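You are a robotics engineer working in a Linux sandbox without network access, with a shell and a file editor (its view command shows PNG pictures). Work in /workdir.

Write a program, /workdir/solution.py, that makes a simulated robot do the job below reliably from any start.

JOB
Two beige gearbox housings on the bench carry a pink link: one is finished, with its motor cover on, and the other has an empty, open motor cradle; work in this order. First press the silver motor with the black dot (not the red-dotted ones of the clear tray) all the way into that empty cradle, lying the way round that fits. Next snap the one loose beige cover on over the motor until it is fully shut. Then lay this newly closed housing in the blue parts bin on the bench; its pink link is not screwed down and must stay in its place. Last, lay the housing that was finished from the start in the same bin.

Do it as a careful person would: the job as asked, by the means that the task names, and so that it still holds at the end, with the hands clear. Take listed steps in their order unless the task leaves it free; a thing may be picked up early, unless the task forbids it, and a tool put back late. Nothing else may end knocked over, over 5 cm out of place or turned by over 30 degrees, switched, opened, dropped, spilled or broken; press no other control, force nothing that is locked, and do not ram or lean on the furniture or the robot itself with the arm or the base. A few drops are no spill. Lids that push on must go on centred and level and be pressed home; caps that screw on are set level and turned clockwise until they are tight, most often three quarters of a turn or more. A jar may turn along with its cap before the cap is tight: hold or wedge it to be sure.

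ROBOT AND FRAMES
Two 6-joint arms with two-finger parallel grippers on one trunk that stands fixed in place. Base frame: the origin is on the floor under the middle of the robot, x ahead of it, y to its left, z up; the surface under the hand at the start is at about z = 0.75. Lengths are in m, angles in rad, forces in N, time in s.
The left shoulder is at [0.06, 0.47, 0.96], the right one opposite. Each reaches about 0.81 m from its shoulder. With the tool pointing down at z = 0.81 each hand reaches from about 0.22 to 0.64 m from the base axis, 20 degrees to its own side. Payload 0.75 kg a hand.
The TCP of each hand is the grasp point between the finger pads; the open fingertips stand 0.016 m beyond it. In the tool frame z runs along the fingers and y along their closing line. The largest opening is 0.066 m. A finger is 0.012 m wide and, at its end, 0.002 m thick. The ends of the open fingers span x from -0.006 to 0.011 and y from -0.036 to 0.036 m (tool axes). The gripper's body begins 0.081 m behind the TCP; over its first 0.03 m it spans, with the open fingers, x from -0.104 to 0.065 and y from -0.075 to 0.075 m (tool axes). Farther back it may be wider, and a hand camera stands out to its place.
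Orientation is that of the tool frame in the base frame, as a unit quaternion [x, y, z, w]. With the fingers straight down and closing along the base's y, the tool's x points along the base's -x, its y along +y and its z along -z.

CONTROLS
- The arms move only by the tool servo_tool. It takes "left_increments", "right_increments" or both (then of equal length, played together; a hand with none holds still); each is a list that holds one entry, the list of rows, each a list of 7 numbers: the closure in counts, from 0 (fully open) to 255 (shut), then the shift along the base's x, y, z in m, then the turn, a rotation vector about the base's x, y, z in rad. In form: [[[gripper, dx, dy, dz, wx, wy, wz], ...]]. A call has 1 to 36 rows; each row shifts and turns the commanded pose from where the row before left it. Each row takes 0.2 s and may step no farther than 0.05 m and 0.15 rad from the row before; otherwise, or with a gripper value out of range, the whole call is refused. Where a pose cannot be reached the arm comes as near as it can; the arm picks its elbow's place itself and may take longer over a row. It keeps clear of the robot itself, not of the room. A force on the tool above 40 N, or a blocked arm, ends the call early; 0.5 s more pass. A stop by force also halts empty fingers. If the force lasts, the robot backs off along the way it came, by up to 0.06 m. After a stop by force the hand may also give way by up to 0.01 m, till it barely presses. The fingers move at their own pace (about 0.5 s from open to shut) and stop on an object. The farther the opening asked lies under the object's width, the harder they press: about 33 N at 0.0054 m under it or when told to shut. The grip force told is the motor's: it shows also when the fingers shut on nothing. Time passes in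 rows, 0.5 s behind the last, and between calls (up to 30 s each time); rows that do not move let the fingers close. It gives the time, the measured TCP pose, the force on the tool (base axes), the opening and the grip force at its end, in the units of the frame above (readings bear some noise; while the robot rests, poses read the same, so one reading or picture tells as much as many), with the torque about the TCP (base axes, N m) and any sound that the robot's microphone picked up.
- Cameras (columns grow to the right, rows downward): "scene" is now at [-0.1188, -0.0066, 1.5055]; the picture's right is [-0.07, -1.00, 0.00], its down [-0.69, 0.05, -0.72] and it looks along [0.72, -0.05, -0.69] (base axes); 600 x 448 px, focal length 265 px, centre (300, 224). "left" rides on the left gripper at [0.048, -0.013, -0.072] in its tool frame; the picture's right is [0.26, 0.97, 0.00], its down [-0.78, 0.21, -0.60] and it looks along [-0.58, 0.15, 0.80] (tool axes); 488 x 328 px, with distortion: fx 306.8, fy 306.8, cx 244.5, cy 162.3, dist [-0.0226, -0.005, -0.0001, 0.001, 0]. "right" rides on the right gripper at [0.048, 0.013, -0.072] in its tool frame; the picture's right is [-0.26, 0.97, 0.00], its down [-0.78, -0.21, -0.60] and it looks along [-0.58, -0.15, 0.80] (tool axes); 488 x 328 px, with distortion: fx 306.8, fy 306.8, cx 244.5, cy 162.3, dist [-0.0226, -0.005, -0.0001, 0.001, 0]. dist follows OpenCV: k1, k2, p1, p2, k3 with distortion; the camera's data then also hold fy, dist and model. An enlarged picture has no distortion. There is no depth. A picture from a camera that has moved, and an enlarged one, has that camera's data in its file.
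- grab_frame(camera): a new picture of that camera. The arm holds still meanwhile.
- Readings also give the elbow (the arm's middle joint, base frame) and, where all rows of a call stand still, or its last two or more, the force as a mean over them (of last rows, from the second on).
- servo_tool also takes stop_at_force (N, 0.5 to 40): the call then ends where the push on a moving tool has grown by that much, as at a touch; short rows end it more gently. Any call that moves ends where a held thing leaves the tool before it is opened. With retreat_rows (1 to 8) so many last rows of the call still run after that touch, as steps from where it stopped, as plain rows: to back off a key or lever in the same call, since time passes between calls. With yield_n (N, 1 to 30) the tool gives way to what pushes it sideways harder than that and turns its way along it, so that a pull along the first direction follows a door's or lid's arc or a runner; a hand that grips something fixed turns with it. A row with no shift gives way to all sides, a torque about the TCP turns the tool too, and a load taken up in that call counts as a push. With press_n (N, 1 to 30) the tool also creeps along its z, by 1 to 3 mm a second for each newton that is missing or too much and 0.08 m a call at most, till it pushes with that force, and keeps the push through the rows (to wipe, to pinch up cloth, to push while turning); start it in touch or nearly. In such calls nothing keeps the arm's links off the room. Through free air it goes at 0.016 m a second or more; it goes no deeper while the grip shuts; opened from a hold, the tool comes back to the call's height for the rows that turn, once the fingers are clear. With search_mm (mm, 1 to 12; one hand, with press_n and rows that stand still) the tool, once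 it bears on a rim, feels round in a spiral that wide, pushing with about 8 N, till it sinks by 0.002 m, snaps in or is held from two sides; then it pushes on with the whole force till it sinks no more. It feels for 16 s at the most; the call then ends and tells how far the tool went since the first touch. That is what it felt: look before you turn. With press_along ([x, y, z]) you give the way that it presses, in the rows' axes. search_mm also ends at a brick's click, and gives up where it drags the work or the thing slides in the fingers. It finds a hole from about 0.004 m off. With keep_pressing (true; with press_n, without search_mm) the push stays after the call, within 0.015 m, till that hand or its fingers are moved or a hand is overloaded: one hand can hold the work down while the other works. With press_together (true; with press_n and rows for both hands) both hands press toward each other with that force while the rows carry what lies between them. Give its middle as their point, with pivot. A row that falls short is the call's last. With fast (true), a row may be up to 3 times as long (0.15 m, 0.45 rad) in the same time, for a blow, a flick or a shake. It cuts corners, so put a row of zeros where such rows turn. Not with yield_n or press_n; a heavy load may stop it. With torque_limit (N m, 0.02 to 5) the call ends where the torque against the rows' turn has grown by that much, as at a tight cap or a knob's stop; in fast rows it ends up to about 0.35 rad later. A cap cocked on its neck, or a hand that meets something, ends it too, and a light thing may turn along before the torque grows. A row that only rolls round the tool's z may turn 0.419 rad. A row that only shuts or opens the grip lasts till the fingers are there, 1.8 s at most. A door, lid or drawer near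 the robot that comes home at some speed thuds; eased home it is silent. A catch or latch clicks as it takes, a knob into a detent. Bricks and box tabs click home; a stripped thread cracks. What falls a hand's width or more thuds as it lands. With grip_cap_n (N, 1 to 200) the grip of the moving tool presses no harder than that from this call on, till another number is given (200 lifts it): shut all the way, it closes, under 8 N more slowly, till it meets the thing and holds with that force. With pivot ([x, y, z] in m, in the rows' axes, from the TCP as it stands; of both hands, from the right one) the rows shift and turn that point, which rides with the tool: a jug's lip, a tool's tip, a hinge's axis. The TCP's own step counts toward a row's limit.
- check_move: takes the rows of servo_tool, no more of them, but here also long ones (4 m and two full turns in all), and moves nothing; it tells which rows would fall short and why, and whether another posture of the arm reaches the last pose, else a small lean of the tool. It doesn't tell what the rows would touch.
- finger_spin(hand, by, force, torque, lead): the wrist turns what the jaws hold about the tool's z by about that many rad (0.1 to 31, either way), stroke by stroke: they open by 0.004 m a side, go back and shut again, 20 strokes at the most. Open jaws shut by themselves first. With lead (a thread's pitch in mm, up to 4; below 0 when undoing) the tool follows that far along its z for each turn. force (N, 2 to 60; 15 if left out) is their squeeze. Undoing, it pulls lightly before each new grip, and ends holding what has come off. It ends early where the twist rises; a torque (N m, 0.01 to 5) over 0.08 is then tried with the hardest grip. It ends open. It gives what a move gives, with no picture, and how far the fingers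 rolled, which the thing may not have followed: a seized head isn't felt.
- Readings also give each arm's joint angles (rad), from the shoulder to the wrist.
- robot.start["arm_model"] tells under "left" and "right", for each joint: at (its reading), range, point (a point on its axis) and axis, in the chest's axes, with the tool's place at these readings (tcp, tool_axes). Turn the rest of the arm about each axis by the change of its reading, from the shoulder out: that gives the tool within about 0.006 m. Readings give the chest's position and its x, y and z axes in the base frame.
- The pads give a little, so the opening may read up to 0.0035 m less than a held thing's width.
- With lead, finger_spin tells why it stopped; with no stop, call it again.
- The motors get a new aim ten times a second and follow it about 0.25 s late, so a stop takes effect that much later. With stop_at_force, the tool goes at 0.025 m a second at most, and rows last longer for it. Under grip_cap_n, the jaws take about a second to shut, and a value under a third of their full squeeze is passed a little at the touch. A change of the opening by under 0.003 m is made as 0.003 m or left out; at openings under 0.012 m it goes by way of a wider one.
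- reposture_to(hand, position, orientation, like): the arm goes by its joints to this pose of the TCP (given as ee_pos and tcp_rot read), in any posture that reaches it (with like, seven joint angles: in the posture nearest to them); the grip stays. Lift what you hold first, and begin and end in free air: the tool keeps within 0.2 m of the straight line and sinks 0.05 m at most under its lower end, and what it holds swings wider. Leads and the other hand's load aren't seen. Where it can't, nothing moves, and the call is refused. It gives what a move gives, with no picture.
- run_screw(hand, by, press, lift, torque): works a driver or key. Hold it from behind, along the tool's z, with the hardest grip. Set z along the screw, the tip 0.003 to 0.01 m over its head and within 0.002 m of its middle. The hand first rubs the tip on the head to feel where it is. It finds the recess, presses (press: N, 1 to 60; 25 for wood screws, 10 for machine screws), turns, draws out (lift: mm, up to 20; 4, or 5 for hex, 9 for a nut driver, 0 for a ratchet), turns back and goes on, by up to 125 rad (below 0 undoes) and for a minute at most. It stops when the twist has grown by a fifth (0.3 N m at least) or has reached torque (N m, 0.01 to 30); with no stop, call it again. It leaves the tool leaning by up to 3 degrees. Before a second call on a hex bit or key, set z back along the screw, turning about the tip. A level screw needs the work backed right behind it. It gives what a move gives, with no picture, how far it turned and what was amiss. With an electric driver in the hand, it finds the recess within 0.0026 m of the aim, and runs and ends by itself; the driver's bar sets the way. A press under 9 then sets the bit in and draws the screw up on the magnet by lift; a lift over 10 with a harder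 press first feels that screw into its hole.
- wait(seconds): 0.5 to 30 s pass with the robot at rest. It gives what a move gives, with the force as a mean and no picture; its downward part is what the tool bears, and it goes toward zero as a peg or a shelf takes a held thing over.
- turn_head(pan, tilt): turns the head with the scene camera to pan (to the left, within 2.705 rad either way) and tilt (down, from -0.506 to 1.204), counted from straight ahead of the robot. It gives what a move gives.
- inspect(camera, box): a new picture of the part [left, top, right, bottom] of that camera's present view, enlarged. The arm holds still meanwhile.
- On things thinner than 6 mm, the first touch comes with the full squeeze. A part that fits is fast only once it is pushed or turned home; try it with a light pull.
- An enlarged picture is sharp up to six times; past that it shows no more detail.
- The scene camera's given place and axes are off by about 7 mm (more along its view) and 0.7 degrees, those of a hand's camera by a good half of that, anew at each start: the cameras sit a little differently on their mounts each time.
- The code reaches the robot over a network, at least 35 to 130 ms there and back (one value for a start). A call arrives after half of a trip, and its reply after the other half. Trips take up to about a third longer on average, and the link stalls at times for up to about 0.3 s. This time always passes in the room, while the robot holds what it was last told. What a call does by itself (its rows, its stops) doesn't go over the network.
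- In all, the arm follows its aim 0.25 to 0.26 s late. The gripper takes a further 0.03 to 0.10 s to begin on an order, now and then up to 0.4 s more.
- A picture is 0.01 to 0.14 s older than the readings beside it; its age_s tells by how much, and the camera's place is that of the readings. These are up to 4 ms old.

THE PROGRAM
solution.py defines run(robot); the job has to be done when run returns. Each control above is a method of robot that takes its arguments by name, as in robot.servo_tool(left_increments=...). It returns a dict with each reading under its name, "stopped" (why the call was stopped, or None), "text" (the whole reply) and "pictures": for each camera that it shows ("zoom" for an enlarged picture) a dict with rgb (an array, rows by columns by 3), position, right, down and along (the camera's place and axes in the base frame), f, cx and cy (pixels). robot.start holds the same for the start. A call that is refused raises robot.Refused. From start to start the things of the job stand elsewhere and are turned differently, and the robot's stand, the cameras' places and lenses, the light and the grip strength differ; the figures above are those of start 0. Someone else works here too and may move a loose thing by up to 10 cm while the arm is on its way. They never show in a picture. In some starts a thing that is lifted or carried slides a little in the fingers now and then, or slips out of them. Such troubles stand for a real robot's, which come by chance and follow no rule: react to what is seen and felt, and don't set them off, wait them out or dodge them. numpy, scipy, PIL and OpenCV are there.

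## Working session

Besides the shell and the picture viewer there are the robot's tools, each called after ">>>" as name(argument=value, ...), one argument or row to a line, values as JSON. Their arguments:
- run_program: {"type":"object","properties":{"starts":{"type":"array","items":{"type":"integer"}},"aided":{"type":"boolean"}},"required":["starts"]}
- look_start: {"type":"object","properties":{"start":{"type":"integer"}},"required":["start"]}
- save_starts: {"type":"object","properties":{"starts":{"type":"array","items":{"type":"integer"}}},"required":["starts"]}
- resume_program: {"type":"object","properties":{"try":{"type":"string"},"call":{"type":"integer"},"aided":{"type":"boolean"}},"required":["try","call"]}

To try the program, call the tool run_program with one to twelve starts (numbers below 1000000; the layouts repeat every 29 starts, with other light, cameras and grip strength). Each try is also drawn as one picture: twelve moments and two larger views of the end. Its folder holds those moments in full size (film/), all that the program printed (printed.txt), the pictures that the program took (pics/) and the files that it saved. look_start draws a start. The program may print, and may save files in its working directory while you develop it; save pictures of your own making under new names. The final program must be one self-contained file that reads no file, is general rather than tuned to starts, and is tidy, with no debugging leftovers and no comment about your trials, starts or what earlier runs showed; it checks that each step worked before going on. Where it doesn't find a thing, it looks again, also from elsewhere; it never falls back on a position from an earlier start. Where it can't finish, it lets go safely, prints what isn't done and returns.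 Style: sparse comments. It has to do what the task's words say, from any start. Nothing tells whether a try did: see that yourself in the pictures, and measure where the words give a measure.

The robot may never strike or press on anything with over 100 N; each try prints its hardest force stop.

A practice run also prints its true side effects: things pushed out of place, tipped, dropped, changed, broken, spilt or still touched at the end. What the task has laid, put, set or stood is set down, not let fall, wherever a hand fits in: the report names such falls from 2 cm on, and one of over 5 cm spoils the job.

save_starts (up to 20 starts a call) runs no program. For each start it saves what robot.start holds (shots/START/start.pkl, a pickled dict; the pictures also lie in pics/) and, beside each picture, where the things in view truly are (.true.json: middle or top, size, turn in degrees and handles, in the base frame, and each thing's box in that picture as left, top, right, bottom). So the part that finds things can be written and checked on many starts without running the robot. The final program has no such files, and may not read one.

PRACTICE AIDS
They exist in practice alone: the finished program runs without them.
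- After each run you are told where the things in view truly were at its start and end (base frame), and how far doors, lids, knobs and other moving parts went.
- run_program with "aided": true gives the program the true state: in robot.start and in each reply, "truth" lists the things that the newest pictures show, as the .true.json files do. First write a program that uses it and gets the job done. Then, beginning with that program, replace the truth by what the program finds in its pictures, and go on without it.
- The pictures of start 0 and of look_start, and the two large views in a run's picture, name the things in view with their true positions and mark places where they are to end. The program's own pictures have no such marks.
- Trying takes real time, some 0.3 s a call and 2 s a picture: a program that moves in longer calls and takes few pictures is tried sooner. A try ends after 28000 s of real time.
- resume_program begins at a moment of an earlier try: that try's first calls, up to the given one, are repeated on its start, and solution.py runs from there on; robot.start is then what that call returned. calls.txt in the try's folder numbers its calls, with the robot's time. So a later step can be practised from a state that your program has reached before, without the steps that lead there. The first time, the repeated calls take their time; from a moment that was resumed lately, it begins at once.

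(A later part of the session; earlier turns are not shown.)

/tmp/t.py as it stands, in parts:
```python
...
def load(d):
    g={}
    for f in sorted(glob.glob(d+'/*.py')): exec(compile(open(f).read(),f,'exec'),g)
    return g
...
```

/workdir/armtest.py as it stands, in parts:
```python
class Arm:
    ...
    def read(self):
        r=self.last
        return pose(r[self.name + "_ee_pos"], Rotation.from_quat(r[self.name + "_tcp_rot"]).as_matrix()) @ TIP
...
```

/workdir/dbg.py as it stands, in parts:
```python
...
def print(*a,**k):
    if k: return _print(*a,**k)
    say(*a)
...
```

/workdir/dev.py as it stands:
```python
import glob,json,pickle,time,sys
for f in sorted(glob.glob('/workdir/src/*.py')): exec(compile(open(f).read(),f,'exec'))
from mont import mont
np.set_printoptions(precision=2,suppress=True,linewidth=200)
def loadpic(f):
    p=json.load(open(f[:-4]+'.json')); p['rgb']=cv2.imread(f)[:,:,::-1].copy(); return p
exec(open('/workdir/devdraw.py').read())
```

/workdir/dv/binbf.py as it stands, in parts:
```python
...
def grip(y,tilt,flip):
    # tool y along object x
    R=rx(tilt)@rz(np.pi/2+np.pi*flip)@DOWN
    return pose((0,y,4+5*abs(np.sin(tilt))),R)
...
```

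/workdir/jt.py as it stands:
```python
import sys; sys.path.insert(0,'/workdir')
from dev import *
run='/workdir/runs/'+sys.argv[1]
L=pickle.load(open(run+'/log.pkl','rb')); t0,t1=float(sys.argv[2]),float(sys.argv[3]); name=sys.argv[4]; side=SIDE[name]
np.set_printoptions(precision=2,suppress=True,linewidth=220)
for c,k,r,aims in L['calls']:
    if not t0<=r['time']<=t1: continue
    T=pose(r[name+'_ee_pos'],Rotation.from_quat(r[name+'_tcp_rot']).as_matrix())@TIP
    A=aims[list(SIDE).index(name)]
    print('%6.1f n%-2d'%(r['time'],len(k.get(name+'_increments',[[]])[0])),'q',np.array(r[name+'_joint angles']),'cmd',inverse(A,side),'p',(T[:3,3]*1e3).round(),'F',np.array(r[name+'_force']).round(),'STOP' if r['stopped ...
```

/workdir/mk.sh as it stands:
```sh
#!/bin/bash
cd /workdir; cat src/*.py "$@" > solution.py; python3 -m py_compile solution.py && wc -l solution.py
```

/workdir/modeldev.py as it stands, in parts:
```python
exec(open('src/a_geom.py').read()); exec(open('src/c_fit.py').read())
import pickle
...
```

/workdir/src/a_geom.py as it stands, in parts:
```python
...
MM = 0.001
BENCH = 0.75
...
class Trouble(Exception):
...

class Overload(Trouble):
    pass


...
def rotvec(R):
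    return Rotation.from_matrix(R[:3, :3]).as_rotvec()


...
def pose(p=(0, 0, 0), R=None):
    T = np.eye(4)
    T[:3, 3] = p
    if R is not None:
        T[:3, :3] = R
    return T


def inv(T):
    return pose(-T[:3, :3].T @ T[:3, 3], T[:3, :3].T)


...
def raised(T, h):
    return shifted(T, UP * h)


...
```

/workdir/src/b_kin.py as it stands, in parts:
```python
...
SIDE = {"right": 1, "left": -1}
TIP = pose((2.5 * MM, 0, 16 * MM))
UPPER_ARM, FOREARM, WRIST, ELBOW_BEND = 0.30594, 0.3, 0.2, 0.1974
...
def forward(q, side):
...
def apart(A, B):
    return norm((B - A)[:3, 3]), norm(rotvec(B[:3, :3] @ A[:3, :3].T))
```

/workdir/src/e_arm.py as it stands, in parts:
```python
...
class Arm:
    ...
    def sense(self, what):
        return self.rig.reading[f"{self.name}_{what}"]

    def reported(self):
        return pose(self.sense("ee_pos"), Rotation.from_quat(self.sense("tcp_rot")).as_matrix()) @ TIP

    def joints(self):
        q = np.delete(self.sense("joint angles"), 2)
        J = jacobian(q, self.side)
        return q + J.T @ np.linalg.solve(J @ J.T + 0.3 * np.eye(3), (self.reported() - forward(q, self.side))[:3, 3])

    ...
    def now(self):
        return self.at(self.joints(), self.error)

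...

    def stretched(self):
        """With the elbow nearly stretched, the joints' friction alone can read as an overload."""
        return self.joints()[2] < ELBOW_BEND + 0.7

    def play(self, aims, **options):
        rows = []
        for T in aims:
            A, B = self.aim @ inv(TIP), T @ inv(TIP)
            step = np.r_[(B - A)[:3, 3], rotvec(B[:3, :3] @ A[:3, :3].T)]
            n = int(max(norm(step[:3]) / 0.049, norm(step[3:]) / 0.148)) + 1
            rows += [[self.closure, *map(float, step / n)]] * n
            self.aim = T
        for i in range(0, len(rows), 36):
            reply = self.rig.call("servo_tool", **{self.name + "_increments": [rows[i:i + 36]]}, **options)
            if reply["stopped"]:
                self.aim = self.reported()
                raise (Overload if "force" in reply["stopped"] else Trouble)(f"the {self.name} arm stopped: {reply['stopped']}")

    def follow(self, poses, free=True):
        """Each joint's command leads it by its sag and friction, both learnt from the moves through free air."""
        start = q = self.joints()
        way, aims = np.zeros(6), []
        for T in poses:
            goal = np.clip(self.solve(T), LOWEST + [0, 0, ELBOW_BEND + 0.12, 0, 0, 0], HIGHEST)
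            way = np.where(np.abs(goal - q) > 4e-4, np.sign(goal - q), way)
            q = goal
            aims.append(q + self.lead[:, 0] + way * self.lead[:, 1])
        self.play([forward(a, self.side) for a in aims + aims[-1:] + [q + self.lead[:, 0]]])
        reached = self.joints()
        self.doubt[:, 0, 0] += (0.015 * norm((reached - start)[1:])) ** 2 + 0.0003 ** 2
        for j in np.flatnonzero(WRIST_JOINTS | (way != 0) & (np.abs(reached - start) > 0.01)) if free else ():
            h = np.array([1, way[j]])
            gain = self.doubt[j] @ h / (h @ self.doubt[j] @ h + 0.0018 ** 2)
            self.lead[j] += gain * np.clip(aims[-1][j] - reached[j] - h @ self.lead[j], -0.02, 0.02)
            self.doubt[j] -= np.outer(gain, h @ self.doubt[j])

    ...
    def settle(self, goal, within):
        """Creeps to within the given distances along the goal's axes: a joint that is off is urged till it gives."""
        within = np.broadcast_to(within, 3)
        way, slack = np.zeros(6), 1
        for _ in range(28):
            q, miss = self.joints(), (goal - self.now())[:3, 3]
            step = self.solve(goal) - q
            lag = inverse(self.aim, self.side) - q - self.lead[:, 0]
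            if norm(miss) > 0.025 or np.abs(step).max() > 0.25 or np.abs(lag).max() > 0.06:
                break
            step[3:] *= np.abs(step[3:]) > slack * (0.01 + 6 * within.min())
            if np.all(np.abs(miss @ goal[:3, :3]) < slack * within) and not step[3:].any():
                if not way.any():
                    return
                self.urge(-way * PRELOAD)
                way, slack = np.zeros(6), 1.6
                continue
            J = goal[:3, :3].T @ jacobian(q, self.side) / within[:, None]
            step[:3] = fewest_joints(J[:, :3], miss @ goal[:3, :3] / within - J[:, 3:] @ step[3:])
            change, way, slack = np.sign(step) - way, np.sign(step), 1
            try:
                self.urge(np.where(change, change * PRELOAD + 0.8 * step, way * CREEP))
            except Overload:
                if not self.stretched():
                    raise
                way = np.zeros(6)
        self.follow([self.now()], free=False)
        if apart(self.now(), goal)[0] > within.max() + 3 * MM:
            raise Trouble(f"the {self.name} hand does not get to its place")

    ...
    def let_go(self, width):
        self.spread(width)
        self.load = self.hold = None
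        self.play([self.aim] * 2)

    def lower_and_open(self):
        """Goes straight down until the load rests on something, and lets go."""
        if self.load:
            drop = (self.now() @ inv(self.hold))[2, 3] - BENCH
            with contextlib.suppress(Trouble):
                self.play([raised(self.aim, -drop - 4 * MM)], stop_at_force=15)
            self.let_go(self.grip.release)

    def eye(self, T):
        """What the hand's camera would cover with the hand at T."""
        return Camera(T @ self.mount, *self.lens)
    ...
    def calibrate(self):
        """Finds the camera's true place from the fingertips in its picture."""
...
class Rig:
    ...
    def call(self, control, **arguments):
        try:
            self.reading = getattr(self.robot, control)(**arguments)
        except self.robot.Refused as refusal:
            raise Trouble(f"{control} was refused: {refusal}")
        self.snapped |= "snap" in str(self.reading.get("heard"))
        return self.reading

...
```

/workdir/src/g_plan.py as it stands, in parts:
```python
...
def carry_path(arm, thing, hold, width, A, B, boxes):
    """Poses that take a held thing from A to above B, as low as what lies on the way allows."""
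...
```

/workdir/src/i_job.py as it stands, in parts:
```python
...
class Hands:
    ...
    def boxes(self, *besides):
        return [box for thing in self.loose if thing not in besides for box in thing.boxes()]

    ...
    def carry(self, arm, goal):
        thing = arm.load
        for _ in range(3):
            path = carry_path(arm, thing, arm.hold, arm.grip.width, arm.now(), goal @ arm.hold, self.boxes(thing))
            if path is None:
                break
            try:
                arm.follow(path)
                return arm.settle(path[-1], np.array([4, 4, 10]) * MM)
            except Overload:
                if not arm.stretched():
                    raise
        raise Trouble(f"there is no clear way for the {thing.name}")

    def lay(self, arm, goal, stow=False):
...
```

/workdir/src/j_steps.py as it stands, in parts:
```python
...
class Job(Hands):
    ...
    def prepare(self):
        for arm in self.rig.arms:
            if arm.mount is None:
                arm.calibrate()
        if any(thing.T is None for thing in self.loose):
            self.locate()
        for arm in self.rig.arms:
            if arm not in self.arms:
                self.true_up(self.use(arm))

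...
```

```bash
cd /workdir && cat src/h_survey.py
```

```text
# ---------------------------------------------------------------- finding things on the bench

CELL = 2 * MM
CELLS = np.dstack(np.meshgrid(np.arange(0.14, 0.8, CELL), np.arange(-0.5, 0.56, CELL), [BENCH + 0.008], indexing="ij"))
ALL_ROUND = np.radians(np.arange(0, 360, 8))
BEIGE_LEVELS = (0.24, 0.14, 0.07)  # glare bleaches beige almost to white
SLAB = box_corners((50, 153), (-700, 700), (870, 880))
LINK = np.array([(x, y, 17.5) for x, y in ((10.8, 15.5), (12.5, 14.5), (12.5, 16.5), (14.5, 15.5), (17, 10.3), (20.5, 8.7),
                                           (24.5, 9.7), (27.5, 13), (28.3, 17), (22, 22.3), (18, 20.5), (29.2, 23))]) * MM


def disc(radius):
    return cv2.getStructuringElement(cv2.MORPH_ELLIPSE, (2 * radius + 1,) * 2)


def tints(rgb):
    """How strongly beige each pixel is, and masks of the pink and the blue ones."""
    hue, strength, value = cv2.split(cv2.cvtColor(np.ascontiguousarray(rgb, np.float32), cv2.COLOR_RGB2HSV))
    lit = value > 0.12
    return (strength * (lit & (hue > 20) & (hue < 66)), lit & ((hue > 330) | (hue < 10)) & (strength > 0.3),
            lit & (hue > 205) & (hue < 245) & (strength > 0.42))


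def search(view, model, T, span, turns, firm):
    coarse = model is BIN
    reaches = (8, 5, 3, 2, 1.5) if coarse else (4, 2.5, 1.5, 0.9, 0.6, 0.5)
    starts = [T] + seek(view, model, T, span, turns, 4 if len(turns) > 10 else 3, 3 if coarse else 1)
    return max((fit(view, model, S, reaches, firm) for S in starts), key=lambda f: f.score)


def hunt(view, model, T, span, turns, firm):
    """Searches again round the best fit for as long as that is poor and gets better."""
    found = search(view, model, T, span, turns, firm)
    for _ in range(3):
        again = found if found.score > 0.7 else search(view, model, found.T, min(span, 0.02), (-0.07, 0, 0.07), firm)
        if again.score <= found.score:
            break
        found = again
    if found.score < 0.7 and model is COVER:
        return max(found, hunt(view, model.bleached(), T, span, turns, firm), key=lambda f: f.score)
    return found


class Chart:
    """The bench from above, as one view shows it."""

    def __init__(self, view):
        uv = view.project(CELLS)
        rgb = sample(view.rgb, uv)
        self.seen = view.shows(uv)
        self.beige, self.pink, self.blue = (m * self.seen for m in tints(rgb))
        self.grey = np.clip(100 * rgb.mean(2), 0, 255).astype(np.uint8)
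        ground = np.maximum(cv2.medianBlur(self.grey, 31), 55).astype(np.float32)
        odd = (np.abs(self.grey / ground - 1) > 0.25) | (np.ptp(rgb, axis=2) > 0.2 * rgb.max(2))
        odd = cv2.morphologyEx((odd & self.seen).astype(np.uint8), cv2.MORPH_CLOSE, disc(2))
        self.odd = cv2.morphologyEx(odd, cv2.MORPH_OPEN, disc(2)) > 0

    def blobs(self, mask, least, most):
        """Middles and cells of the patches with an area between least and most, in square mm."""
        n, labels, stats, _ = cv2.connectedComponentsWithStats(mask.astype(np.uint8))
        return [(CELLS[labels == k].mean(0), labels == k) for k in range(1, n) if least < 4 * stats[k, 4] < most]

    def specks(self, taken):
        """Small patches that are darker or brighter than all round them, strongest and nearest first."""
        spots = 0
        for fill, hat in ((0, cv2.MORPH_BLACKHAT), (255, cv2.MORPH_TOPHAT)):
            grey = cv2.medianBlur(np.where(taken, np.uint8(fill), self.grey), 3)
            depth = np.min([cv2.morphologyEx(grey, hat, shape) for shape in (disc(11), np.ones((1, 27)), np.ones((27, 1)))], axis=0)
            spots += np.maximum(depth.astype(np.float32) - 12, 0) * ~taken
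        spots = cv2.GaussianBlur(spots, (0, 0), 3.5)
        peaks = (spots == cv2.dilate(spots, disc(9))) & (spots > 1.5) & (CELLS[..., 0] < 0.62)
        return list(CELLS[peaks][np.argsort(-(spots * (0.7 - CELLS[..., 0]))[peaks])])

    def places(self, model):
        """Where a thing of this kind may lie, likeliest first."""
        beige, pale, palest = (cv2.morphologyEx(((self.beige > least) | self.pink).astype(np.uint8), cv2.MORPH_CLOSE, disc(1)) > 0
                               for least in BEIGE_LEVELS)
        if model is MOTOR:
            return self.specks(cv2.dilate((beige | self.blue | ~self.seen).astype(np.uint8), disc(2)) > 0)
        if model is BIN:
            places = [p - (0.03, 0, 0) for p, _ in self.blobs(self.blue, 12000, 90000)]
        elif model is COVER:
            places = [p for mask in (pale, palest, beige, self.odd & ~self.blue) for p, cells in self.blobs(mask, 600, 4200)
                      if (palest & ~self.pink)[cells].mean() > 0.3]
        else:
            around = cv2.blur((pale & ~self.pink).astype(np.float32), (25, 25))
            edge = cv2.dilate((~self.seen).astype(np.uint8), disc(3)) > 0
            places = [p for p, cells in self.blobs(cv2.dilate(self.pink.astype(np.uint8), disc(2)), 150, 1200)
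                      if around[cells].mean() > 0.2]
            places += [p for p, cells in self.blobs(pale, 1500, 12000)
                       if self.pink[cells].mean() < 0.3 and (cells.sum() > 1000 or edge[cells].any() and p[0] < 0.3)]
        places = [p for k, p in enumerate(places) if all(norm(p - q) > 0.02 for q in places[:k])]
        return sorted(places, key=lambda p: norm(p - (0.3, 0, BENCH)))

    def near_edge(self):
        """The x from which the bench lies in view."""
        clear = (self.seen & ~self.odd)[:, np.abs(CELLS[0, :, 1]) < 0.35].mean(1)
        return np.clip(CELLS[np.argmax(clear > 0.4), 0, 0], 0.2, 0.28)

    def patch(self, corners, margin):
        mask = np.zeros(self.odd.shape, np.uint8)
        outline = cv2.convexHull(((corners[:, :2] - CELLS[0, 0, :2]) / CELL)[:, ::-1].round().astype(np.int32))
        cv2.fillConvexPoly(mask, outline, 1)
        cv2.polylines(mask, [outline], True, 1, max(1, int(2 * margin / CELL)))
        return mask > 0

    def bare(self, corners, margin, besides):
        """Whether the bench is seen to be empty there, but for the given boxes."""
        taken = (self.odd | ~self.seen) & self.patch(corners, margin)
        for box in besides if taken.any() else ():
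            taken &= ~self.patch(box.corners, 0.02)
        return taken.sum() < 10


def reddish(view, X):
    """The share of the points that look red or pink; None where too few of them are in view."""
    colours = view.colour(X)
    return tints(colours[None])[1].mean() if len(colours) > len(X) / 3 else None


def marked_right(view, thing, T):
    """The motor's dot is not red, and a housing has its pink link."""
    if thing.model is MOTOR:
        return (reddish(view, apply(T, arc(0, 4.08, 15, 1.5) * MM)) or 0) < 0.5
    share = reddish(view, apply(T, LINK)) if thing.model in (HOUSING_OPEN, HOUSING_SHUT, HOUSING_BASE) else None
    return share is None or share > 0.3


def mistaken(view, model, found):
    """Whether what was found is the other housing, or a cover that sits on a housing."""
    reaches, firm = (1.5, 0.9, 0.6), (1, 1, 1, 0.01, 0.01, 0.01)
    if model is COVER:
        return fit(view, HOUSING_BASE, found.T @ inv(COVER_SEAT), reaches, firm).score > 0.45
    rival = {HOUSING_OPEN: HOUSING_SHUT, HOUSING_SHUT: HOUSING_OPEN}.get(model)
    return rival is not None and fit(view, rival, found.T, reaches, firm).score > found.score


class Scout:
    def __init__(self, rig):
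        self.rig = rig
        self.chart = self.edge = self.camera = self.white = self.pan = None

    def aim(self, pan, tilt):
        self.rig.call("turn_head", pan=pan, tilt=tilt)
        view = View(self.rig.robot.grab_frame(camera="scene")["pictures"]["scene"])
        self.camera, self.pan = Camera(view.T, view.f, view.c, view.size), pan

    def look(self, points, margin):
        view = View(self.rig.enlarged("scene", self.camera, points, margin, 6), white=self.white)
        self.white = view.white
        return view.without([SLAB])

    def overview(self):
        view = self.look(box_corners((190, 740), (-400, 480), [750]), 0)
        self.chart = Chart(view)
        self.edge = self.chart.near_edge()
        return view

    def glance(self, thing):
        """The pose of a thing near its known place, which an arm may partly hide."""
        found = search(self.look(apply(thing.T, thing.model.hull), 0.04), thing.model, levelled(thing.T), 0.03, [0],
                       (20, 20, 0.3, 0.01, 0.01, 0.1))
        if found.score < 0.25:
            raise Trouble(f"the {thing.name} is not where it was")
        return found.T

    def identify(self, thing, view, eye, others, radius):
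        """Looks closely at the places where the thing may lie, within radius of where it was last known."""
        hulls = [apply(other.T, other.model.hull) for other in others]
        places = Chart(view.without(hulls, 2 * MM)).places(thing.model)[:8]
        if thing.T is not None:
            places = sorted((p for p in places if norm(p - thing.T[:3, 3]) < radius), key=lambda p: norm(p - thing.T[:3, 3]))
        big = thing.model is BIN
        for place in places:
            close = eye.look(place[None], 0.19 if big else 0.08).without(hulls)
            found = hunt(close, thing.model, lying(*place[:2], 0), 0.05 if big else 0.04, ALL_ROUND[:23 if big else None],
                         (30, 30, 30, 0.02, 0.02, 0.5))
            good = found.score > (0.45 if big else 0.62) and found.count > 120
            if good and marked_right(close, thing, found.T) and not mistaken(close, thing.model, found):
                middle = apply(found.T, thing.model.centre)
                T = shifted(found.T, close.on_level(close.project(middle), BENCH + thing.model.centre[2]) - middle)
                flipped = big and thing.T is not None and T[:2, 0] @ thing.T[:2, 0] < 0
                thing.put(levelled(T @ pose(R=rz(np.pi * flipped))), charted=eye is self)
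                return True
        return False

    def outlooks(self):
        """Views of the bench, and who took them: the head as usual, the head turned, then the hands."""
        for arm in self.rig.arms:
            arm.park()
        if self.pan != 0.05:
            self.aim(0.05, 0.7)
        yield self.overview(), self
        for pan in (0.5, -0.4):
            self.aim(pan, 0.62)
            yield self.look(box_corners((190, 800), (-500, 560), [750]), 0), self
        for x, turn in ((0.33, np.pi), (0.28, 0)):
            for arm in self.rig.arms:
                arm.spread(OPEN)
                for y in (0.27, 0.1):
                    arm.travel(pose((x, -y * arm.side, BENCH + 0.14), rz(turn) @ DOWN))
                    yield arm.look().without([SLAB]), arm
                arm.park()

    def survey(self, things):
        """Finds the things, first those that still lie where they were; returns those not found."""
        missing, found = list(things), []
        for view, eye in self.outlooks():
            for radius, thing in list(itertools.product((0.06, np.inf), missing)):
                if thing in missing and (thing.T is not None or radius > 1) and self.identify(thing, view, eye, found, radius):
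                    missing.remove(thing)
                    found.append(thing)
            if not missing:
                break
        return missing
```

```bash
cd /workdir && python3 - <<'E'
import pickle,glob,re
n=0
for f in sorted(glob.glob('runs/0[0-3]*/log.pkl')):
    try: L=pickle.load(open(f,'rb'))
    except Exception as e: continue
    n+=1; o=[]
    for x in L.get('calls',[]):
        r=x[2]
        for l in r.get('text','').split('\n'):
            if 'out of reach' in l: o.append('%.0f n%d %s'%(r['time'],max(len(v[0]) for k,v in x[1].items() if 'incr' in k),l[l.index(': ')+2:][:150]))
    if o: print(f[5:-8],len(o),o[:2])
print(n)
E
```

```text
Traceback (most recent call last):
  File "<stdin>", line 7, in <module>
AttributeError: 'list' object has no attribute 'get'
```

```bash
cd /workdir && python3 - <<'E'
import pickle,glob,re
n=0
for f in sorted(glob.glob('runs/0[0-3]*/log.pkl')):
    try: L=pickle.load(open(f,'rb')); C=L['calls']
    except Exception as e: continue
    n+=1; o=[]
    for x in C:
        r=x[2]
        for l in r.get('text','').split('\n'):
            if 'out of reach' in l: o.append('%.0f n%d %s'%(r['time'],max(len(v[0]) for k,v in x[1].items() if 'incr' in k),l[l.index(': ')+2:][:150]))
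    if o: print(f[5:-8],len(o),o[:2])
print(n)
E
```

```text
60
```

```bash
cd /workdir && python3 - <<'E'
import re
def sub(f,a,b):
    s=open(f).read(); assert s.count(a)==1,(f,a,s.count(a)); open(f,'w').write(s.replace(a,b))
sub('src/a_geom.py','''class Overload(Trouble):
    pass
''','''class Strain(Trouble):
    """With the elbow nearly stretched, the joints' friction alone can read as a level force that stops the arm."""
''')
f='src/e_arm.py'
sub(f,'''    def stretched(self):
        """With the elbow nearly stretched, the joints' friction alone can read as an overload."""
        return self.joints()[2] < ELBOW_BEND + 0.7

''','''    def regain(self):
        """Sets the commanded pose anew where the hand is, with the elbow not quite stretched."""
        q = self.joints() + self.lead[:, 0]
        T = forward(q + max(0, ELBOW_BEND + 0.3 - q[2]) * np.array([0, -0.5, 1, 0, -0.5, 0]), self.side)
        with contextlib.suppress(Trouble):
            reply = self.rig.call("reposture_to", hand=self.name, position=(T @ inv(TIP))[:3, 3].tolist(),
                                  orientation=Rotation.from_matrix(T[:3, :3]).as_quat().tolist(),
                                  like=list(map(float, self.sense("joint angles"))))
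            self.aim = self.reported() if reply["stopped"] else T

''')
sub(f,'''            if reply["stopped"]:
                self.aim = self.reported()
                raise (Overload if "force" in reply["stopped"] else Trouble)(f"the {self.name} arm stopped: {reply['stopped']}")

    def follow(self, poses, free=True):
''','''            why = reply["stopped"] or "out of reach" in reply["text"] and "it falls short"
            if why:
                strained = "force" in why and self.joints()[2] < ELBOW_BEND + 0.7 and abs(self.sense("force")[2]) < 15
                self.aim = self.reported()
                self.regain()
                raise (Strain if strained else Trouble)(f"the {self.name} arm stopped: {why}")

    def follow(self, poses, free=True, retries=3):
''')
sub(f,'''        self.play([forward(a, self.side) for a in aims + aims[-1:] + [q + self.lead[:, 0]]])
        reached''','''        try:
            self.play([forward(a, self.side) for a in aims + aims[-1:] + [q + self.lead[:, 0]]])
        except Strain:
            if not retries:
                raise
            passed = np.argmin([apart(self.now(), T) @ np.array([1, 0.1]) for T in poses])
            return self.follow(poses[passed:], free, retries - 1)
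        reached''')
sub(f,'''            except Overload:
                if not self.stretched():
                    raise
                way = np.zeros(6)
        self.follow([self.now()], free=False)
        if apart(self.now(), goal)[0] > within.max() + 3 * MM:
            raise''','''            except Strain:
                way = np.zeros(6)
        self.regain()
        if apart(self.now(), goal)[0] > within.max() + 3 * MM:
            raise''')
sub(f,'''        """Goes straight down until the load rests on something, and lets go."""
        if self.load:
            drop = (self.now() @ inv(self.hold))[2, 3] - BENCH
            with contextlib.suppress(Trouble):
                self.play([raised(self.aim, -drop - 4 * MM)], stop_at_force=15)
            self.let_go(self.grip.release)
''','''        """Goes straight down until the load rests on something, and lets go."""
        if self.load:
            drop = (self.now() @ inv(self.hold))[2, 3] - BENCH
            with contextlib.suppress(Trouble):
                self.play([raised(self.aim, -drop - 4 * MM)], stop_at_force=15)
            if (self.now() @ inv(self.hold))[2, 3] > BENCH + 0.02 and self.sense("force")[2] < 8:
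                raise Trouble(f"the {self.load.name} cannot be set down")
            self.let_go(self.grip.release)
''')
sub('src/i_job.py','''        thing = arm.load
        for _ in range(3):
            path = carry_path(arm, thing, arm.hold, arm.grip.width, arm.now(), goal @ arm.hold, self.boxes(thing))
            if path is None:
                break
            try:
                arm.follow(path)
                return arm.settle(path[-1], np.array([4, 4, 10]) * MM)
            except Overload:
                if not arm.stretched():
                    raise
        raise Trouble(f"there is no clear way for the {thing.name}")
''','''        thing = arm.load
        path = carry_path(arm, thing, arm.hold, arm.grip.width, arm.now(), goal @ arm.hold, self.boxes(thing))
        if path is None:
            raise Trouble(f"there is no clear way for the {thing.name}")
        arm.follow(path)
        arm.settle(path[-1], np.array([4, 4, 10]) * MM)
''')
E
python3 - <<'E'
import pickle,glob,numpy as np
# how often does settle run out (it then used follow([now]))? count long urge sequences
import collections
C=collections.Counter()
for f in sorted(glob.glob('/workdir/runs/04[4-6]*/log.pkl')):
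    L=pickle.load(open(f,'rb')); n=0
    for c,k,r,aims in L['calls']:
        rows=max([len(v[0]) for a,v in k.items() if 'incr' in a] or [0])
        if rows==2: n+=1
        else:
            if n: C[min(n//4*4,32)]+=1
            n=0
print(sorted(C.items()))
E
```

```text
[(0, 284), (4, 184), (8, 50), (12, 13), (16, 8), (20, 1), (24, 1), (28, 2)]
```

```bash
cd /workdir && python3 - <<'E'
def sub(f,a,b):
    s=open(f).read(); assert s.count(a)==1,(f,a,s.count(a)); open(f,'w').write(s.replace(a,b))
sub('src/e_arm.py','''        self.regain()
        if apart(self.now(), goal)[0] > within.max() + 3 * MM:
            raise''','''        self.follow([self.now()], free=False)
        if apart(self.now(), goal)[0] > within.max() + 3 * MM:
            self.regain()
            raise''')
E
./mk.sh dbg.py; python3 - <<'E'
import sys; sys.path.insert(0,'/workdir')
from dev import *
import glob as G
np.set_printoptions(precision=2,suppress=True,linewidth=200)
for f in sorted(G.glob('/workdir/runs/046*/log.pkl'))[:4]:
    L=pickle.load(open(f,'rb'))
    for name,side in SIDE.items():
        R=[];A=[]
        for c,k,r,aims in L['calls']:
            if name+'_increments' not in k: continue
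            T=pose(r[name+'_ee_pos'],Rotation.from_quat(r[name+'_tcp_rot']).as_matrix())@TIP
            q=np.delete(r[name+'_joint angles'],2); F=forward(q,side)
            R.append(np.r_[(T-F)[:3,3],rotvec(T[:3,:3]@F[:3,:3].T)]*1e3)
            if len(k[name+'_increments'][0])>8: A.append((aims[list(SIDE).index(name)]-T)[:3,3]*1e3)
        print(f[-20:-8],name,'resid mean',np.mean(R,0),'sd',np.std(R,0),'aim-reported',np.mean(A,0),np.std(A,0))
E
```

```text
2004 solution.py
046_start102 right resid mean [-0.2  -0.24  0.49  0.2  -0.07 -0.86] sd [0.32 0.3  0.33 1.28 1.13 1.2 ] aim-reported [4.25 4.1  0.85] [5.31 4.02 5.39]
046_start102 left resid mean [-0.21  0.3   0.51  0.27  0.24  0.99] sd [0.37 0.32 0.4  1.32 1.31 0.98] aim-reported [-3.06 -8.45  0.75] [22.91 26.39  6.88]
046_start107 right resid mean [-0.1  -0.39  0.52 -0.2  -0.16 -0.98] sd [0.31 0.3  0.36 1.03 1.23 1.04] aim-reported [ 1.91  2.56 -0.78] [1.31 2.44 5.28]
046_start107 left resid mean [-0.11  0.23  0.58 -0.29 -0.37  0.75] sd [0.35 0.33 0.38 1.35 1.18 1.12] aim-reported [ 2.87 -2.61 -0.81] [ 2.01  4.19 12.97]
046_start108 right resid mean [-0.19 -0.29  0.5  -0.04  0.03 -0.84] sd [0.33 0.36 0.35 1.41 1.09 1.22] aim-reported [4.53 4.32 1.3 ] [1.27 7.74 7.98]
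046_start108 left resid mean [ 0.08  0.4   0.3  -0.11  0.61  0.56] sd [0.26 0.25 0.35 0.92 1.27 1.15] aim-reported [ 2.59 -2.79 -6.75] [ 1.31  2.71 13.54]
046_start109 right resid mean [-0.22 -0.31  0.47 -0.45 -0.14 -0.68] sd [0.31 0.31 0.34 1.21 1.15 1.23] aim-reported [ 9.16 -1.27 -0.08] [34.37 27.77 11.3 ]
046_start109 left resid mean [-0.15  0.33  0.44 -0.03 -0.85  0.85] sd [0.27 0.27 0.38 1.36 1.14 1.14] aim-reported [ 4.21 -3.99 -0.19] [0.92 2.69 4.27]
```

>>> run_program(
  starts=[393,176,101,362],
)

```text
start 393: the program ran to its end; ended at 443 s after 283 calls; force stops 1, the hardest at 40 N; side effects: none; picture: runs/051_start393/film.png
truly, at the start (base frame, m): black-dotted motor middle [0.268, 0.008, 0.757], turned -152.0 degrees; motor cradle of the housing with a loose link top [0.316, -0.126, 0.752], turned 27.0 degrees; housing with a loose link middle [0.346, -0.151, 0.761], turned 27.0 degrees; pin bin top [0.533, 0.079, 0.754], turned -105.0 degrees; closed motor housing middle [0.277, 0.187, 0.761], turned -155.0 degrees; motor cover middle [0.297, 0.15, 0.767], turned -155.0 degrees; motor cover middle [0.37, 0.1, 0.756], turned 90.0 degrees; crank link middle [0.351, -0.13, 0.767], turned 27.0 degrees; bare housing middle [0.511, 0.246, 0.761], turned 81.0 degrees; pin bin middle [0.533, 0.079, 0.787], turned -105.0 degrees; reject dish middle [0.49, -0.165, 0.762], turned 90.0 degrees; marker pen middle [0.56, -0.17, 0.759], turned 102.0 degrees; screw tray middle [0.565, 0.375, 0.758], turned 93.0 degrees; parts scale middle [0.545, -0.37, 0.759], turned 90.0 degrees; bare housing middle [0.509, 0.497, 0.761], turned 94.0 degrees; toy motor middle [0.675, -0.144, 0.772], turned 91.0 degrees
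truly, at the end (base frame, m): motor cradle of the housing with a loose link top [0.501, 0.051, 0.756], turned 164.0 degrees; housing with a loose link middle [0.496, 0.09, 0.765], turned 164.0 degrees; pin bin top [0.531, 0.076, 0.754], turned -106.0 degrees; closed motor housing middle [0.563, 0.071, 0.765], turned 164.0 degrees; bare housing middle [0.509, 0.497, 0.761], turned 94.0 degrees; bare housing middle [0.514, 0.565, 0.761], turned 87.0 degrees; washer-head screw middle [0.534, 0.377, 0.756], turned 148.0 degrees; steel pin middle [0.55, 0.405, 0.755], turned -100.0 degrees; parts scale middle [0.545, -0.37, 0.759], turned 90.0 degrees; washer-head screw middle [0.535, 0.341, 0.756], turned -58.0 degrees; washer-head screw middle [0.551, 0.362, 0.756], turned -102.0 degrees; washer-head screw middle [0.533, 0.319, 0.756], turned -8.0 degrees; washer-head screw middle [0.567, 0.378, 0.756], turned -132.0 degrees; steel pin middle [0.575, 0.415, 0.755], turned 130.0 degrees; screw tray middle [0.565, 0.375, 0.758], turned 93.0 degrees; washer-head screw middle [0.557, 0.344, 0.756], turned -118.0 degrees
truly, parts that move: parts scale tare button slides from 0 (shut) to 2 (open) mm: -0 at the start, -0 to -0 on the way, -0 at the end

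start 176: the program ran to its end; ended at 569 s after 351 calls; force stops 0; side effects: none; picture: runs/051_start176/film.png
truly, at the start (base frame, m): black-dotted motor middle [0.374, 0.051, 0.757], turned -110.0 degrees; motor cradle of the housing with a loose link top [0.269, -0.161, 0.752], turned 163.0 degrees; housing with a loose link middle [0.264, -0.122, 0.761], turned 163.0 degrees; pin bin top [0.57, 0.089, 0.754], turned -87.0 degrees; closed motor housing middle [0.258, 0.227, 0.761], turned -110.0 degrees; motor cover middle [0.298, 0.216, 0.767], turned -110.0 degrees; motor cover middle [0.42, 0.15, 0.756], turned 90.0 degrees; crank link middle [0.246, -0.134, 0.767], turned 163.0 degrees; pin bin middle [0.57, 0.089, 0.787], turned -87.0 degrees; bare housing middle [0.561, 0.296, 0.761], turned 81.0 degrees; reject dish middle [0.54, -0.115, 0.762], turned 90.0 degrees; screw tray middle [0.615, 0.425, 0.758], turned 93.0 degrees
truly, at the end (base frame, m): motor cradle of the housing with a loose link top [0.548, 0.048, 0.756], turned -177.0 degrees; housing with a loose link middle [0.531, 0.083, 0.765], turned -177.0 degrees; pin bin top [0.569, 0.088, 0.754], turned -88.0 degrees; closed motor housing middle [0.602, 0.093, 0.765], turned -178.0 degrees; bare housing middle [0.559, 0.548, 0.761], turned 94.0 degrees; bare housing middle [0.564, 0.615, 0.761], turned 87.0 degrees; ink pad middle [0.575, -0.575, 0.758], turned 90.0 degrees; parts scale middle [0.595, -0.32, 0.759], turned 90.0 degrees; bare housing middle [0.561, 0.296, 0.761], turned 81.0 degrees; screw tray middle [0.615, 0.425, 0.758], turned 93.0 degrees; rubber stamp middle [0.65, -0.47, 0.789], turned -180.0 degrees
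truly, parts that move: parts scale tare button slides from 0 (shut) to 2 (open) mm: -0 at the start, -0 to -0 on the way, -0 at the end

start 101: the program ran to its end; ended at 454 s after 305 calls; force stops 1, the hardest at 40 N; side effects: none; picture: runs/051_start101/film.png
truly, at the start (base frame, m): black-dotted motor middle [0.406, -0.051, 0.757], turned -70.0 degrees; motor cradle of the housing with a loose link top [0.262, -0.051, 0.752], turned 18.0 degrees; housing with a loose link middle [0.288, -0.08, 0.761], turned 18.0 degrees; pin bin top [0.573, 0.022, 0.754], turned 179.0 degrees; closed motor housing middle [0.344, 0.238, 0.761], turned -97.0 degrees; crank link middle [0.358, 0.223, 0.767], turned -97.0 degrees; motor cover middle [0.385, 0.236, 0.767], turned -97.0 degrees; washer-head screw middle [0.359, 0.233, 0.766], turned -97.0 degrees; motor cover middle [0.42, 0.1, 0.756], turned 90.0 degrees; toy motor middle [0.381, 0.25, 0.759], turned -97.0 degrees; bare housing middle [0.561, 0.246, 0.761], turned 81.0 degrees; pin bin middle [0.573, 0.022, 0.787], turned 179.0 degrees; crank link middle [0.296, -0.06, 0.767], turned 18.0 degrees; screw tray middle [0.615, 0.375, 0.758], turned 93.0 degrees; reject dish middle [0.54, -0.165, 0.762], turned 90.0 degrees; bare housing middle [0.559, 0.498, 0.761], turned 94.0 degrees
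truly, at the end (base frame, m): black-dotted motor middle [0.606, -0.003, 0.763], turned -90.0 degrees; motor cradle of the housing with a loose link top [0.606, -0.003, 0.756], turned -90.0 degrees; housing with a loose link middle [0.57, -0.019, 0.765], turned -90.0 degrees; pin bin top [0.573, 0.017, 0.754], turned 179.0 degrees; closed motor housing middle [0.571, 0.05, 0.765], turned -91.0 degrees; bare housing middle [0.559, 0.498, 0.761], turned 94.0 degrees; bare housing middle [0.564, 0.565, 0.761], turned 87.0 degrees; parts scale middle [0.595, -0.37, 0.759], turned 90.0 degrees; ink pad middle [0.575, -0.625, 0.758], turned 90.0 degrees; screw tray middle [0.615, 0.375, 0.758], turned 93.0 degrees; rubber stamp middle [0.65, -0.52, 0.789], turned -180.0 degrees; bare housing middle [0.561, 0.246, 0.761], turned 81.0 degrees; reject dish middle [0.54, -0.165, 0.762], turned 90.0 degrees; parts scale tare button middle [0.681, -0.315, 0.769], slid to -0.0 (shut 0.0, open 0.002)
truly, parts that move: parts scale tare button slides from 0 (shut) to 2 (open) mm: -0 at the start, -0 to -0 on the way, -0 at the end

start 362: the program ran to its end; ended at 439 s after 277 calls; force stops 1, the hardest at 40 N; side effects: none; picture: runs/051_start362/film.png
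truly, at the start (base frame, m): black-dotted motor middle [0.406, -0.051, 0.757], turned -70.0 degrees; motor cradle of the housing with a loose link top [0.262, -0.051, 0.752], turned 18.0 degrees; housing with a loose link middle [0.288, -0.08, 0.761], turned 18.0 degrees; pin bin top [0.573, 0.022, 0.754], turned 179.0 degrees; closed motor housing middle [0.344, 0.238, 0.761], turned -97.0 degrees; motor cover middle [0.385, 0.236, 0.767], turned -97.0 degrees; bare housing middle [0.561, 0.246, 0.761], turned 81.0 degrees; motor cover middle [0.42, 0.1, 0.756], turned 90.0 degrees; crank link middle [0.296, -0.06, 0.767], turned 18.0 degrees; screw tray middle [0.615, 0.375, 0.758], turned 93.0 degrees; steel pin middle [0.6, 0.405, 0.755], turned -100.0 degrees; steel pin middle [0.625, 0.415, 0.755], turned 130.0 degrees; steel pin middle [0.64, 0.395, 0.755], turned 100.0 degrees; pin bin middle [0.573, 0.022, 0.787], turned 179.0 degrees; bare housing middle [0.559, 0.497, 0.761], turned 94.0 degrees; bare housing middle [0.564, 0.565, 0.761], turned 87.0 degrees
truly, at the end (base frame, m): black-dotted motor middle [0.605, -0.001, 0.763], turned -90.0 degrees; motor cradle of the housing with a loose link top [0.605, -0.001, 0.756], turned -90.0 degrees; housing with a loose link middle [0.569, -0.016, 0.765], turned -90.0 degrees; pin bin top [0.573, 0.019, 0.754], turned 179.0 degrees; closed motor housing middle [0.569, 0.053, 0.765], turned -91.0 degrees; bare housing middle [0.559, 0.497, 0.761], turned 94.0 degrees; bare housing middle [0.564, 0.565, 0.761], turned 87.0 degrees; parts scale middle [0.595, -0.37, 0.759], turned 90.0 degrees; steel pin middle [0.6, 0.405, 0.755], turned -100.0 degrees; steel pin middle [0.625, 0.415, 0.755], turned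 130.0 degrees; screw tray middle [0.615, 0.375, 0.758], turned 93.0 degrees; ink pad middle [0.575, -0.625, 0.758], turned 90.0 degrees; rubber stamp middle [0.65, -0.52, 0.789], turned -180.0 degrees; steel pin middle [0.64, 0.395, 0.755], turned 100.0 degrees; bare housing middle [0.561, 0.246, 0.761], turned 81.0 degrees; reject dish middle [0.54, -0.165, 0.762], turned 90.0 degrees
truly, parts that move: parts scale tare button slides from 0 (shut) to 2 (open) mm: -0 at the start, -0 to -0 on the way, -0 at the end
```

```bash
cd /workdir && python3 sm.py 393 176 101 362; grep -h '!! stopped' runs/051*/log.txt | cut -c1-130
```

```text
== 393 443 s: 93:T-mot g(0.4 0.3 6.1 y-0.2) tips(13.3 24.3 763.4) rel(0.0228 764.6) ex-m(-0. 0.4 0.5 p0.4 0.99/225) <snap> ex-m(0. 0.3 -0.5 p0.2 0.98/274) 166:T-cov Ll 201:T-cov ex-c(-0.5 -0.3 -0.7 p0.7 0.97/86) <snap> ex-c(-0. 0.1 -0.8 p0.4 1.00/86) 258:T-blu slide 295:T-hou Lr 336:T-hou Ll 381:T-fin Ll 430:T-blu slide
== 176 568 s: 93:T-hou Lr 139:T-mot rel(0.0227 760.1) Ll 180:T-mot g(0.9 -0. 5.6 y0.8) tips(14.0 23.8 765.0) rel(0.0227 765.4) ex-m(0.2 0.2 0.4 p-0.1 0.96/215) <snap> ex-m(0.1 0.5 -1. p0.2 0.96/256) 263:T-cov Ll 298:T-cov ex-c(-0.4 -1. -0.7 p-0.4 0.97/86) <snap> ex-c(-0. 0.1 -0.7 p0. 0.93/87) 370:T-blu slide 405:T-hou Lr 445:T-hou 
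  449 stow_fresh TROUBLE the left arm stopped: stopped in row 7 (left hand): the held thing left the tool; the comma 479:T-hou Ll 517:T-fin Ll 552:T-blu slide
== 101 454 s: 98:T-mot g(0.7 0.2 5.3 y-0.6) tips(13.9 24.0 764.1) rel(0.0227 765.0) ex-m(0.1 0.2 0.8 p-0.1 0.98/248) <snap> ex-m(0. 0.1 -0.5 p-0.2 0.95/251) 181:T-cov Ll 220:T-cov ex-c(0.2 0.3 -0.6 p0.8 0.99/80) <snap> ex-c(-0.2 0.1 -0.6 p0.9 0.96/79) 281:T-blu slide 329:T-hou Lr 393:T-fin Ll 438:T-blu slide
== 362 439 s: 90:T-mot g(0.7 0.3 6.5 y-1.2) tips(14.8 24.0 765.8) rel(0.0226 765.8) ex-m(0.1 0.2 0.4 p-0.2 0.96/211) <snap> ex-m(0.1 0.3 -0.9 p-0. 0.96/254) 163:T-cov Ll 200:T-cov ex-c(0.2 0.4 -0.2 p0.5 0.87/79) <snap> ex-c(0. 0.1 -0.6 p0.8 0.93/75) 276:T-blu slide 315:T-hou Lr 385:T-fin Ll 423:T-blu slide
 337.9 !! stopped in row 36 (right hand): the force on the tool passed its limit at 40 N (the readings are from after the stop); t
 448.2 !! stopped in row 7 (left hand): the held thing left the tool; the commanded pose is now the measured one []
 323.7 !! stopped in row 36 (right hand): the force on the tool passed its limit at 40 N (the readings are from after the stop); t
 386.9 !! stopped in row 3 (left hand): the force on the tool passed its limit at 40 N (the readings are from after the stop); the
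```

```bash
cd /workdir && python3 jt.py 051_start101 328 350 right; awk '$1>=300 && $1<=360' runs/051_start101/log.txt | cut -c1-170; python3 jt.py 051_start362 315 330 right; python3 jt.py 051_start393 385 396 left
```

```text
 328.3 n2  q [0.91 0.55 0.   1.85 0.29 0.65 1.9 ] cmd [0.91 0.56 1.83 0.31 0.65 1.89] p [ 294. -104.  750.] F [-4. -5. -1.] 
 329.9 n4  q [0.91 0.55 0.   1.85 0.29 0.65 1.9 ] cmd [0.91 0.56 1.83 0.31 0.65 1.89] p [ 293. -103.  751.] F [-1. -2.  1.] 
 337.9 n36 q [ 1.01  1.    0.    0.68 -0.24  1.67 -0.99] cmd [ 0.99  0.86  0.9  -0.26  1.27 -2.09] p [389. -39. 837.] F [-3. -3. -1.] STOP
 338.6 n0  q [ 1.01  1.    0.    0.68 -0.23  1.66 -0.99] cmd [ 1.01  1.    0.67 -0.23  1.67 -0.99] p [389. -38. 833.] F [-18. -28.   4.] 
 341.8 n13 q [ 0.99  0.89  0.    0.91 -0.27  1.27 -2.09] cmd [ 0.99  0.86  0.9  -0.26  1.27 -2.09] p [424. -13. 828.] F [-1. -1. -4.] 
 342.7 n2  q [ 0.99  0.87  0.    0.91 -0.26  1.27 -2.09] cmd [ 0.99  0.81  0.91 -0.26  1.27 -2.09] p [425. -11. 839.] F [ 5.  9. -8.] 
 343.7 n2  q [ 0.99  0.87  0.    0.91 -0.26  1.28 -2.09] cmd [ 0.99  0.82  0.91 -0.26  1.27 -2.09] p [424. -12. 839.] F [ -6. -10.  -6.] 
 345.0 n3  q [ 1.    0.9   0.    0.88 -0.27  1.3  -2.08] cmd [ 0.99  0.86  0.89 -0.27  1.29 -2.09] p [424. -11. 833.] F [ 0.  1. -0.] 
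 347.0 n7  q [ 1.    0.97  0.    0.97 -0.28  1.12 -2.05] cmd [ 0.99  0.95  0.97 -0.28  1.12 -2.05] p [422. -14. 762.] F [ -8. -13.  -2.] 
 347.9 n2  q [ 1.    0.97  0.    0.97 -0.28  1.12 -2.05] cmd [ 0.99  0.93  0.97 -0.28  1.12 -2.05] p [423. -14. 762.] F [ 4.  5. -5.] 
 348.9 n2  q [ 1.    0.97  0.    0.97 -0.28  1.12 -2.05] cmd [ 0.99  0.93  0.97 -0.28  1.12 -2.05] p [423. -13. 763.] F [ -8. -10.  -4.] 
 349.8 n2  q [ 1.    0.97  0.    0.97 -0.28  1.12 -2.05] cmd [ 0.99  0.92  0.97 -0.28  1.12 -2.05] p [423. -13. 763.] F [-5. -8. -6.] 
 303.9 sight right blue bin (431.8 21.0 749.9 | -0.2 t0.0) v47 BIN 1.00/51 
 303.9 route housing  right cost 5.8 tilt 14 mk 0 w52 -> (427.6 -14.0 753.9 | -90.2 t0.0) last=True 
 314.8 sight right housing  (288.6 -94.1 750.1 | 18.4 t0.4) v48 HOUSING_SHUT 0.93/230 
 319.1 sight right housing  (288.1 -94.1 749.7 | 18.4 t0.1) v49 HOUSING_SHUT 0.88/206 
 329.9 take housing  width 0.051 hold (-0.2 -10.4 5.0 | -92.8 t14.2) 
 337.9 !! stopped in row 36 (right hand): the force on the tool passed its limit at 40 N (the readings are from after the stop); the commanded pose is now the measured on
 343.7 glance (433.7 16.0 750.0 | -0.5 t0.5) v50 BIN 0.52/357 
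 343.7 feel [ 0.12 -0.92  0.21] [-0.87 -0.92  0.07] v51 HOUSING_SHUT 0.90/174 
 355.3 let_go 0.057 z 760.8 
 357.3 lay right (427.6 -14.0 753.9 | -90.2 t0.0) 
 357.3 sight right housing  (428.6 -12.8 754.6 | -89.7 t0.4) v52 HOUSING_SHUT 0.94/215 
 357.3 stow_fresh DONE cpu 5.4
 357.3 fetch_bin DONE 
 357.3 glance (433.7 16.0 750.0 | -0.5 t0.5) v53 BIN 0.53/357 
 357.3 route finished left cost 4.9 tilt 0 mk 0 w52 -> (427.9 56.0 753.9 | -90.2 t0.0) last=True 
 315.9 n4  q [0.91 0.56 0.   1.84 0.29 0.67 1.86] cmd [0.91 0.56 1.83 0.31 0.66 1.85] p [ 294. -103.  750.] F [2. 2. 1.] 
 323.7 n36 q [ 1.02  1.    0.    0.65 -0.24  1.66 -1.06] cmd [ 1.    0.87  0.88 -0.26  1.27 -2.11] p [393. -33. 840.] F [-16. -26.  -3.] STOP
 324.6 n0  q [ 1.02  1.02  0.    0.64 -0.23  1.65 -1.07] cmd [ 1.02  1.    0.65 -0.24  1.66 -1.06] p [390. -29. 835.] F [-6. -8.  4.] 
 327.6 n12 q [ 0.99  0.9   0.    0.89 -0.26  1.27 -2.11] cmd [ 1.    0.87  0.88 -0.26  1.27 -2.11] p [425.  -8. 828.] F [10. 14. -1.] 
 328.6 n2  q [ 1.    0.87  0.    0.89 -0.26  1.28 -2.12] cmd [ 1.    0.81  0.9  -0.26  1.27 -2.11] p [424.  -8. 842.] F [18. 29. -3.] 
 329.6 n2  q [ 1.    0.87  0.    0.9  -0.26  1.28 -2.12] cmd [ 1.    0.81  0.9  -0.26  1.27 -2.11] p [423.  -8. 843.] F [-1. -2. -9.] 
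 385.5 n19 q [ 0.7   0.96  0.    0.69  0.07  1.56 -1.12] cmd [ 0.71  0.93  0.7   0.06  1.53 -1.12] p [481.  94. 846.] F [-19.  16.  -5.] 
 386.9 n3  q [ 0.7   0.96  0.    0.7   0.08  1.55 -1.13] cmd [ 0.7   0.92  0.73  0.07  1.51 -1.13] p [481.  95. 843.] F [-11.   8.  -2.] STOP
 387.7 n0  q [ 0.7   0.96  0.    0.71  0.08  1.53 -1.13] cmd [ 0.7   0.95  0.71  0.08  1.54 -1.13] p [483.  94. 842.] F [ 14. -10.   4.] 
 389.0 n3  q [ 0.7   0.95  0.    0.73  0.07  1.51 -1.13] cmd [ 0.7   0.92  0.73  0.07  1.51 -1.13] p [483.  96. 836.] F [ 6. -6. -2.] 
 389.9 n2  q [ 0.7   0.96  0.    0.71  0.07  1.53 -1.13] cmd [ 0.71  0.92  0.71  0.07  1.53 -1.13] p [481.  94. 840.] F [-16.  13.  -5.] 
 390.9 n2  q [ 0.7   0.95  0.    0.71  0.07  1.53 -1.13] cmd [ 0.71  0.92  0.72  0.07  1.53 -1.13] p [481.  94. 840.] F [11. -8. -1.] 
 392.9 n7  q [ 0.7   1.03  0.    0.82  0.08  1.34 -1.13] cmd [ 0.7   1.    0.82  0.08  1.34 -1.13] p [480.  95. 763.] F [-1.  1. -1.] 
 393.8 n2  q [ 0.7   1.03  0.    0.83  0.08  1.34 -1.13] cmd [ 0.7   0.98  0.82  0.08  1.34 -1.13] p [480.  95. 763.] F [ 23. -19.  -7.] 
 394.8 n2  q [ 0.7   1.03  0.    0.82  0.08  1.35 -1.13] cmd [ 0.7   0.99  0.8   0.08  1.35 -1.13] p [481.  95. 766.] F [-11.   8.  -5.] 
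 395.7 n2  q [ 0.7   1.03  0.    0.81  0.08  1.36 -1.13] cmd [ 0.7   0.97  0.8   0.08  1.35 -1.13] p [480.  95. 767.] F [ -0.   1. -10.] 
```

```bash
cd /workdir && python3 - <<'E'
def sub(f,a,b):
    s=open(f).read(); assert s.count(a)==1,(f,a,s.count(a)); open(f,'w').write(s.replace(a,b))
sub('src/j_steps.py','''            if arm.mount is None:
                arm.calibrate()
''','''            if arm.mount is None:
                arm.regain()
                arm.calibrate()
''')
E
./mk.sh dbg.py
```

```text
2005 solution.py
```

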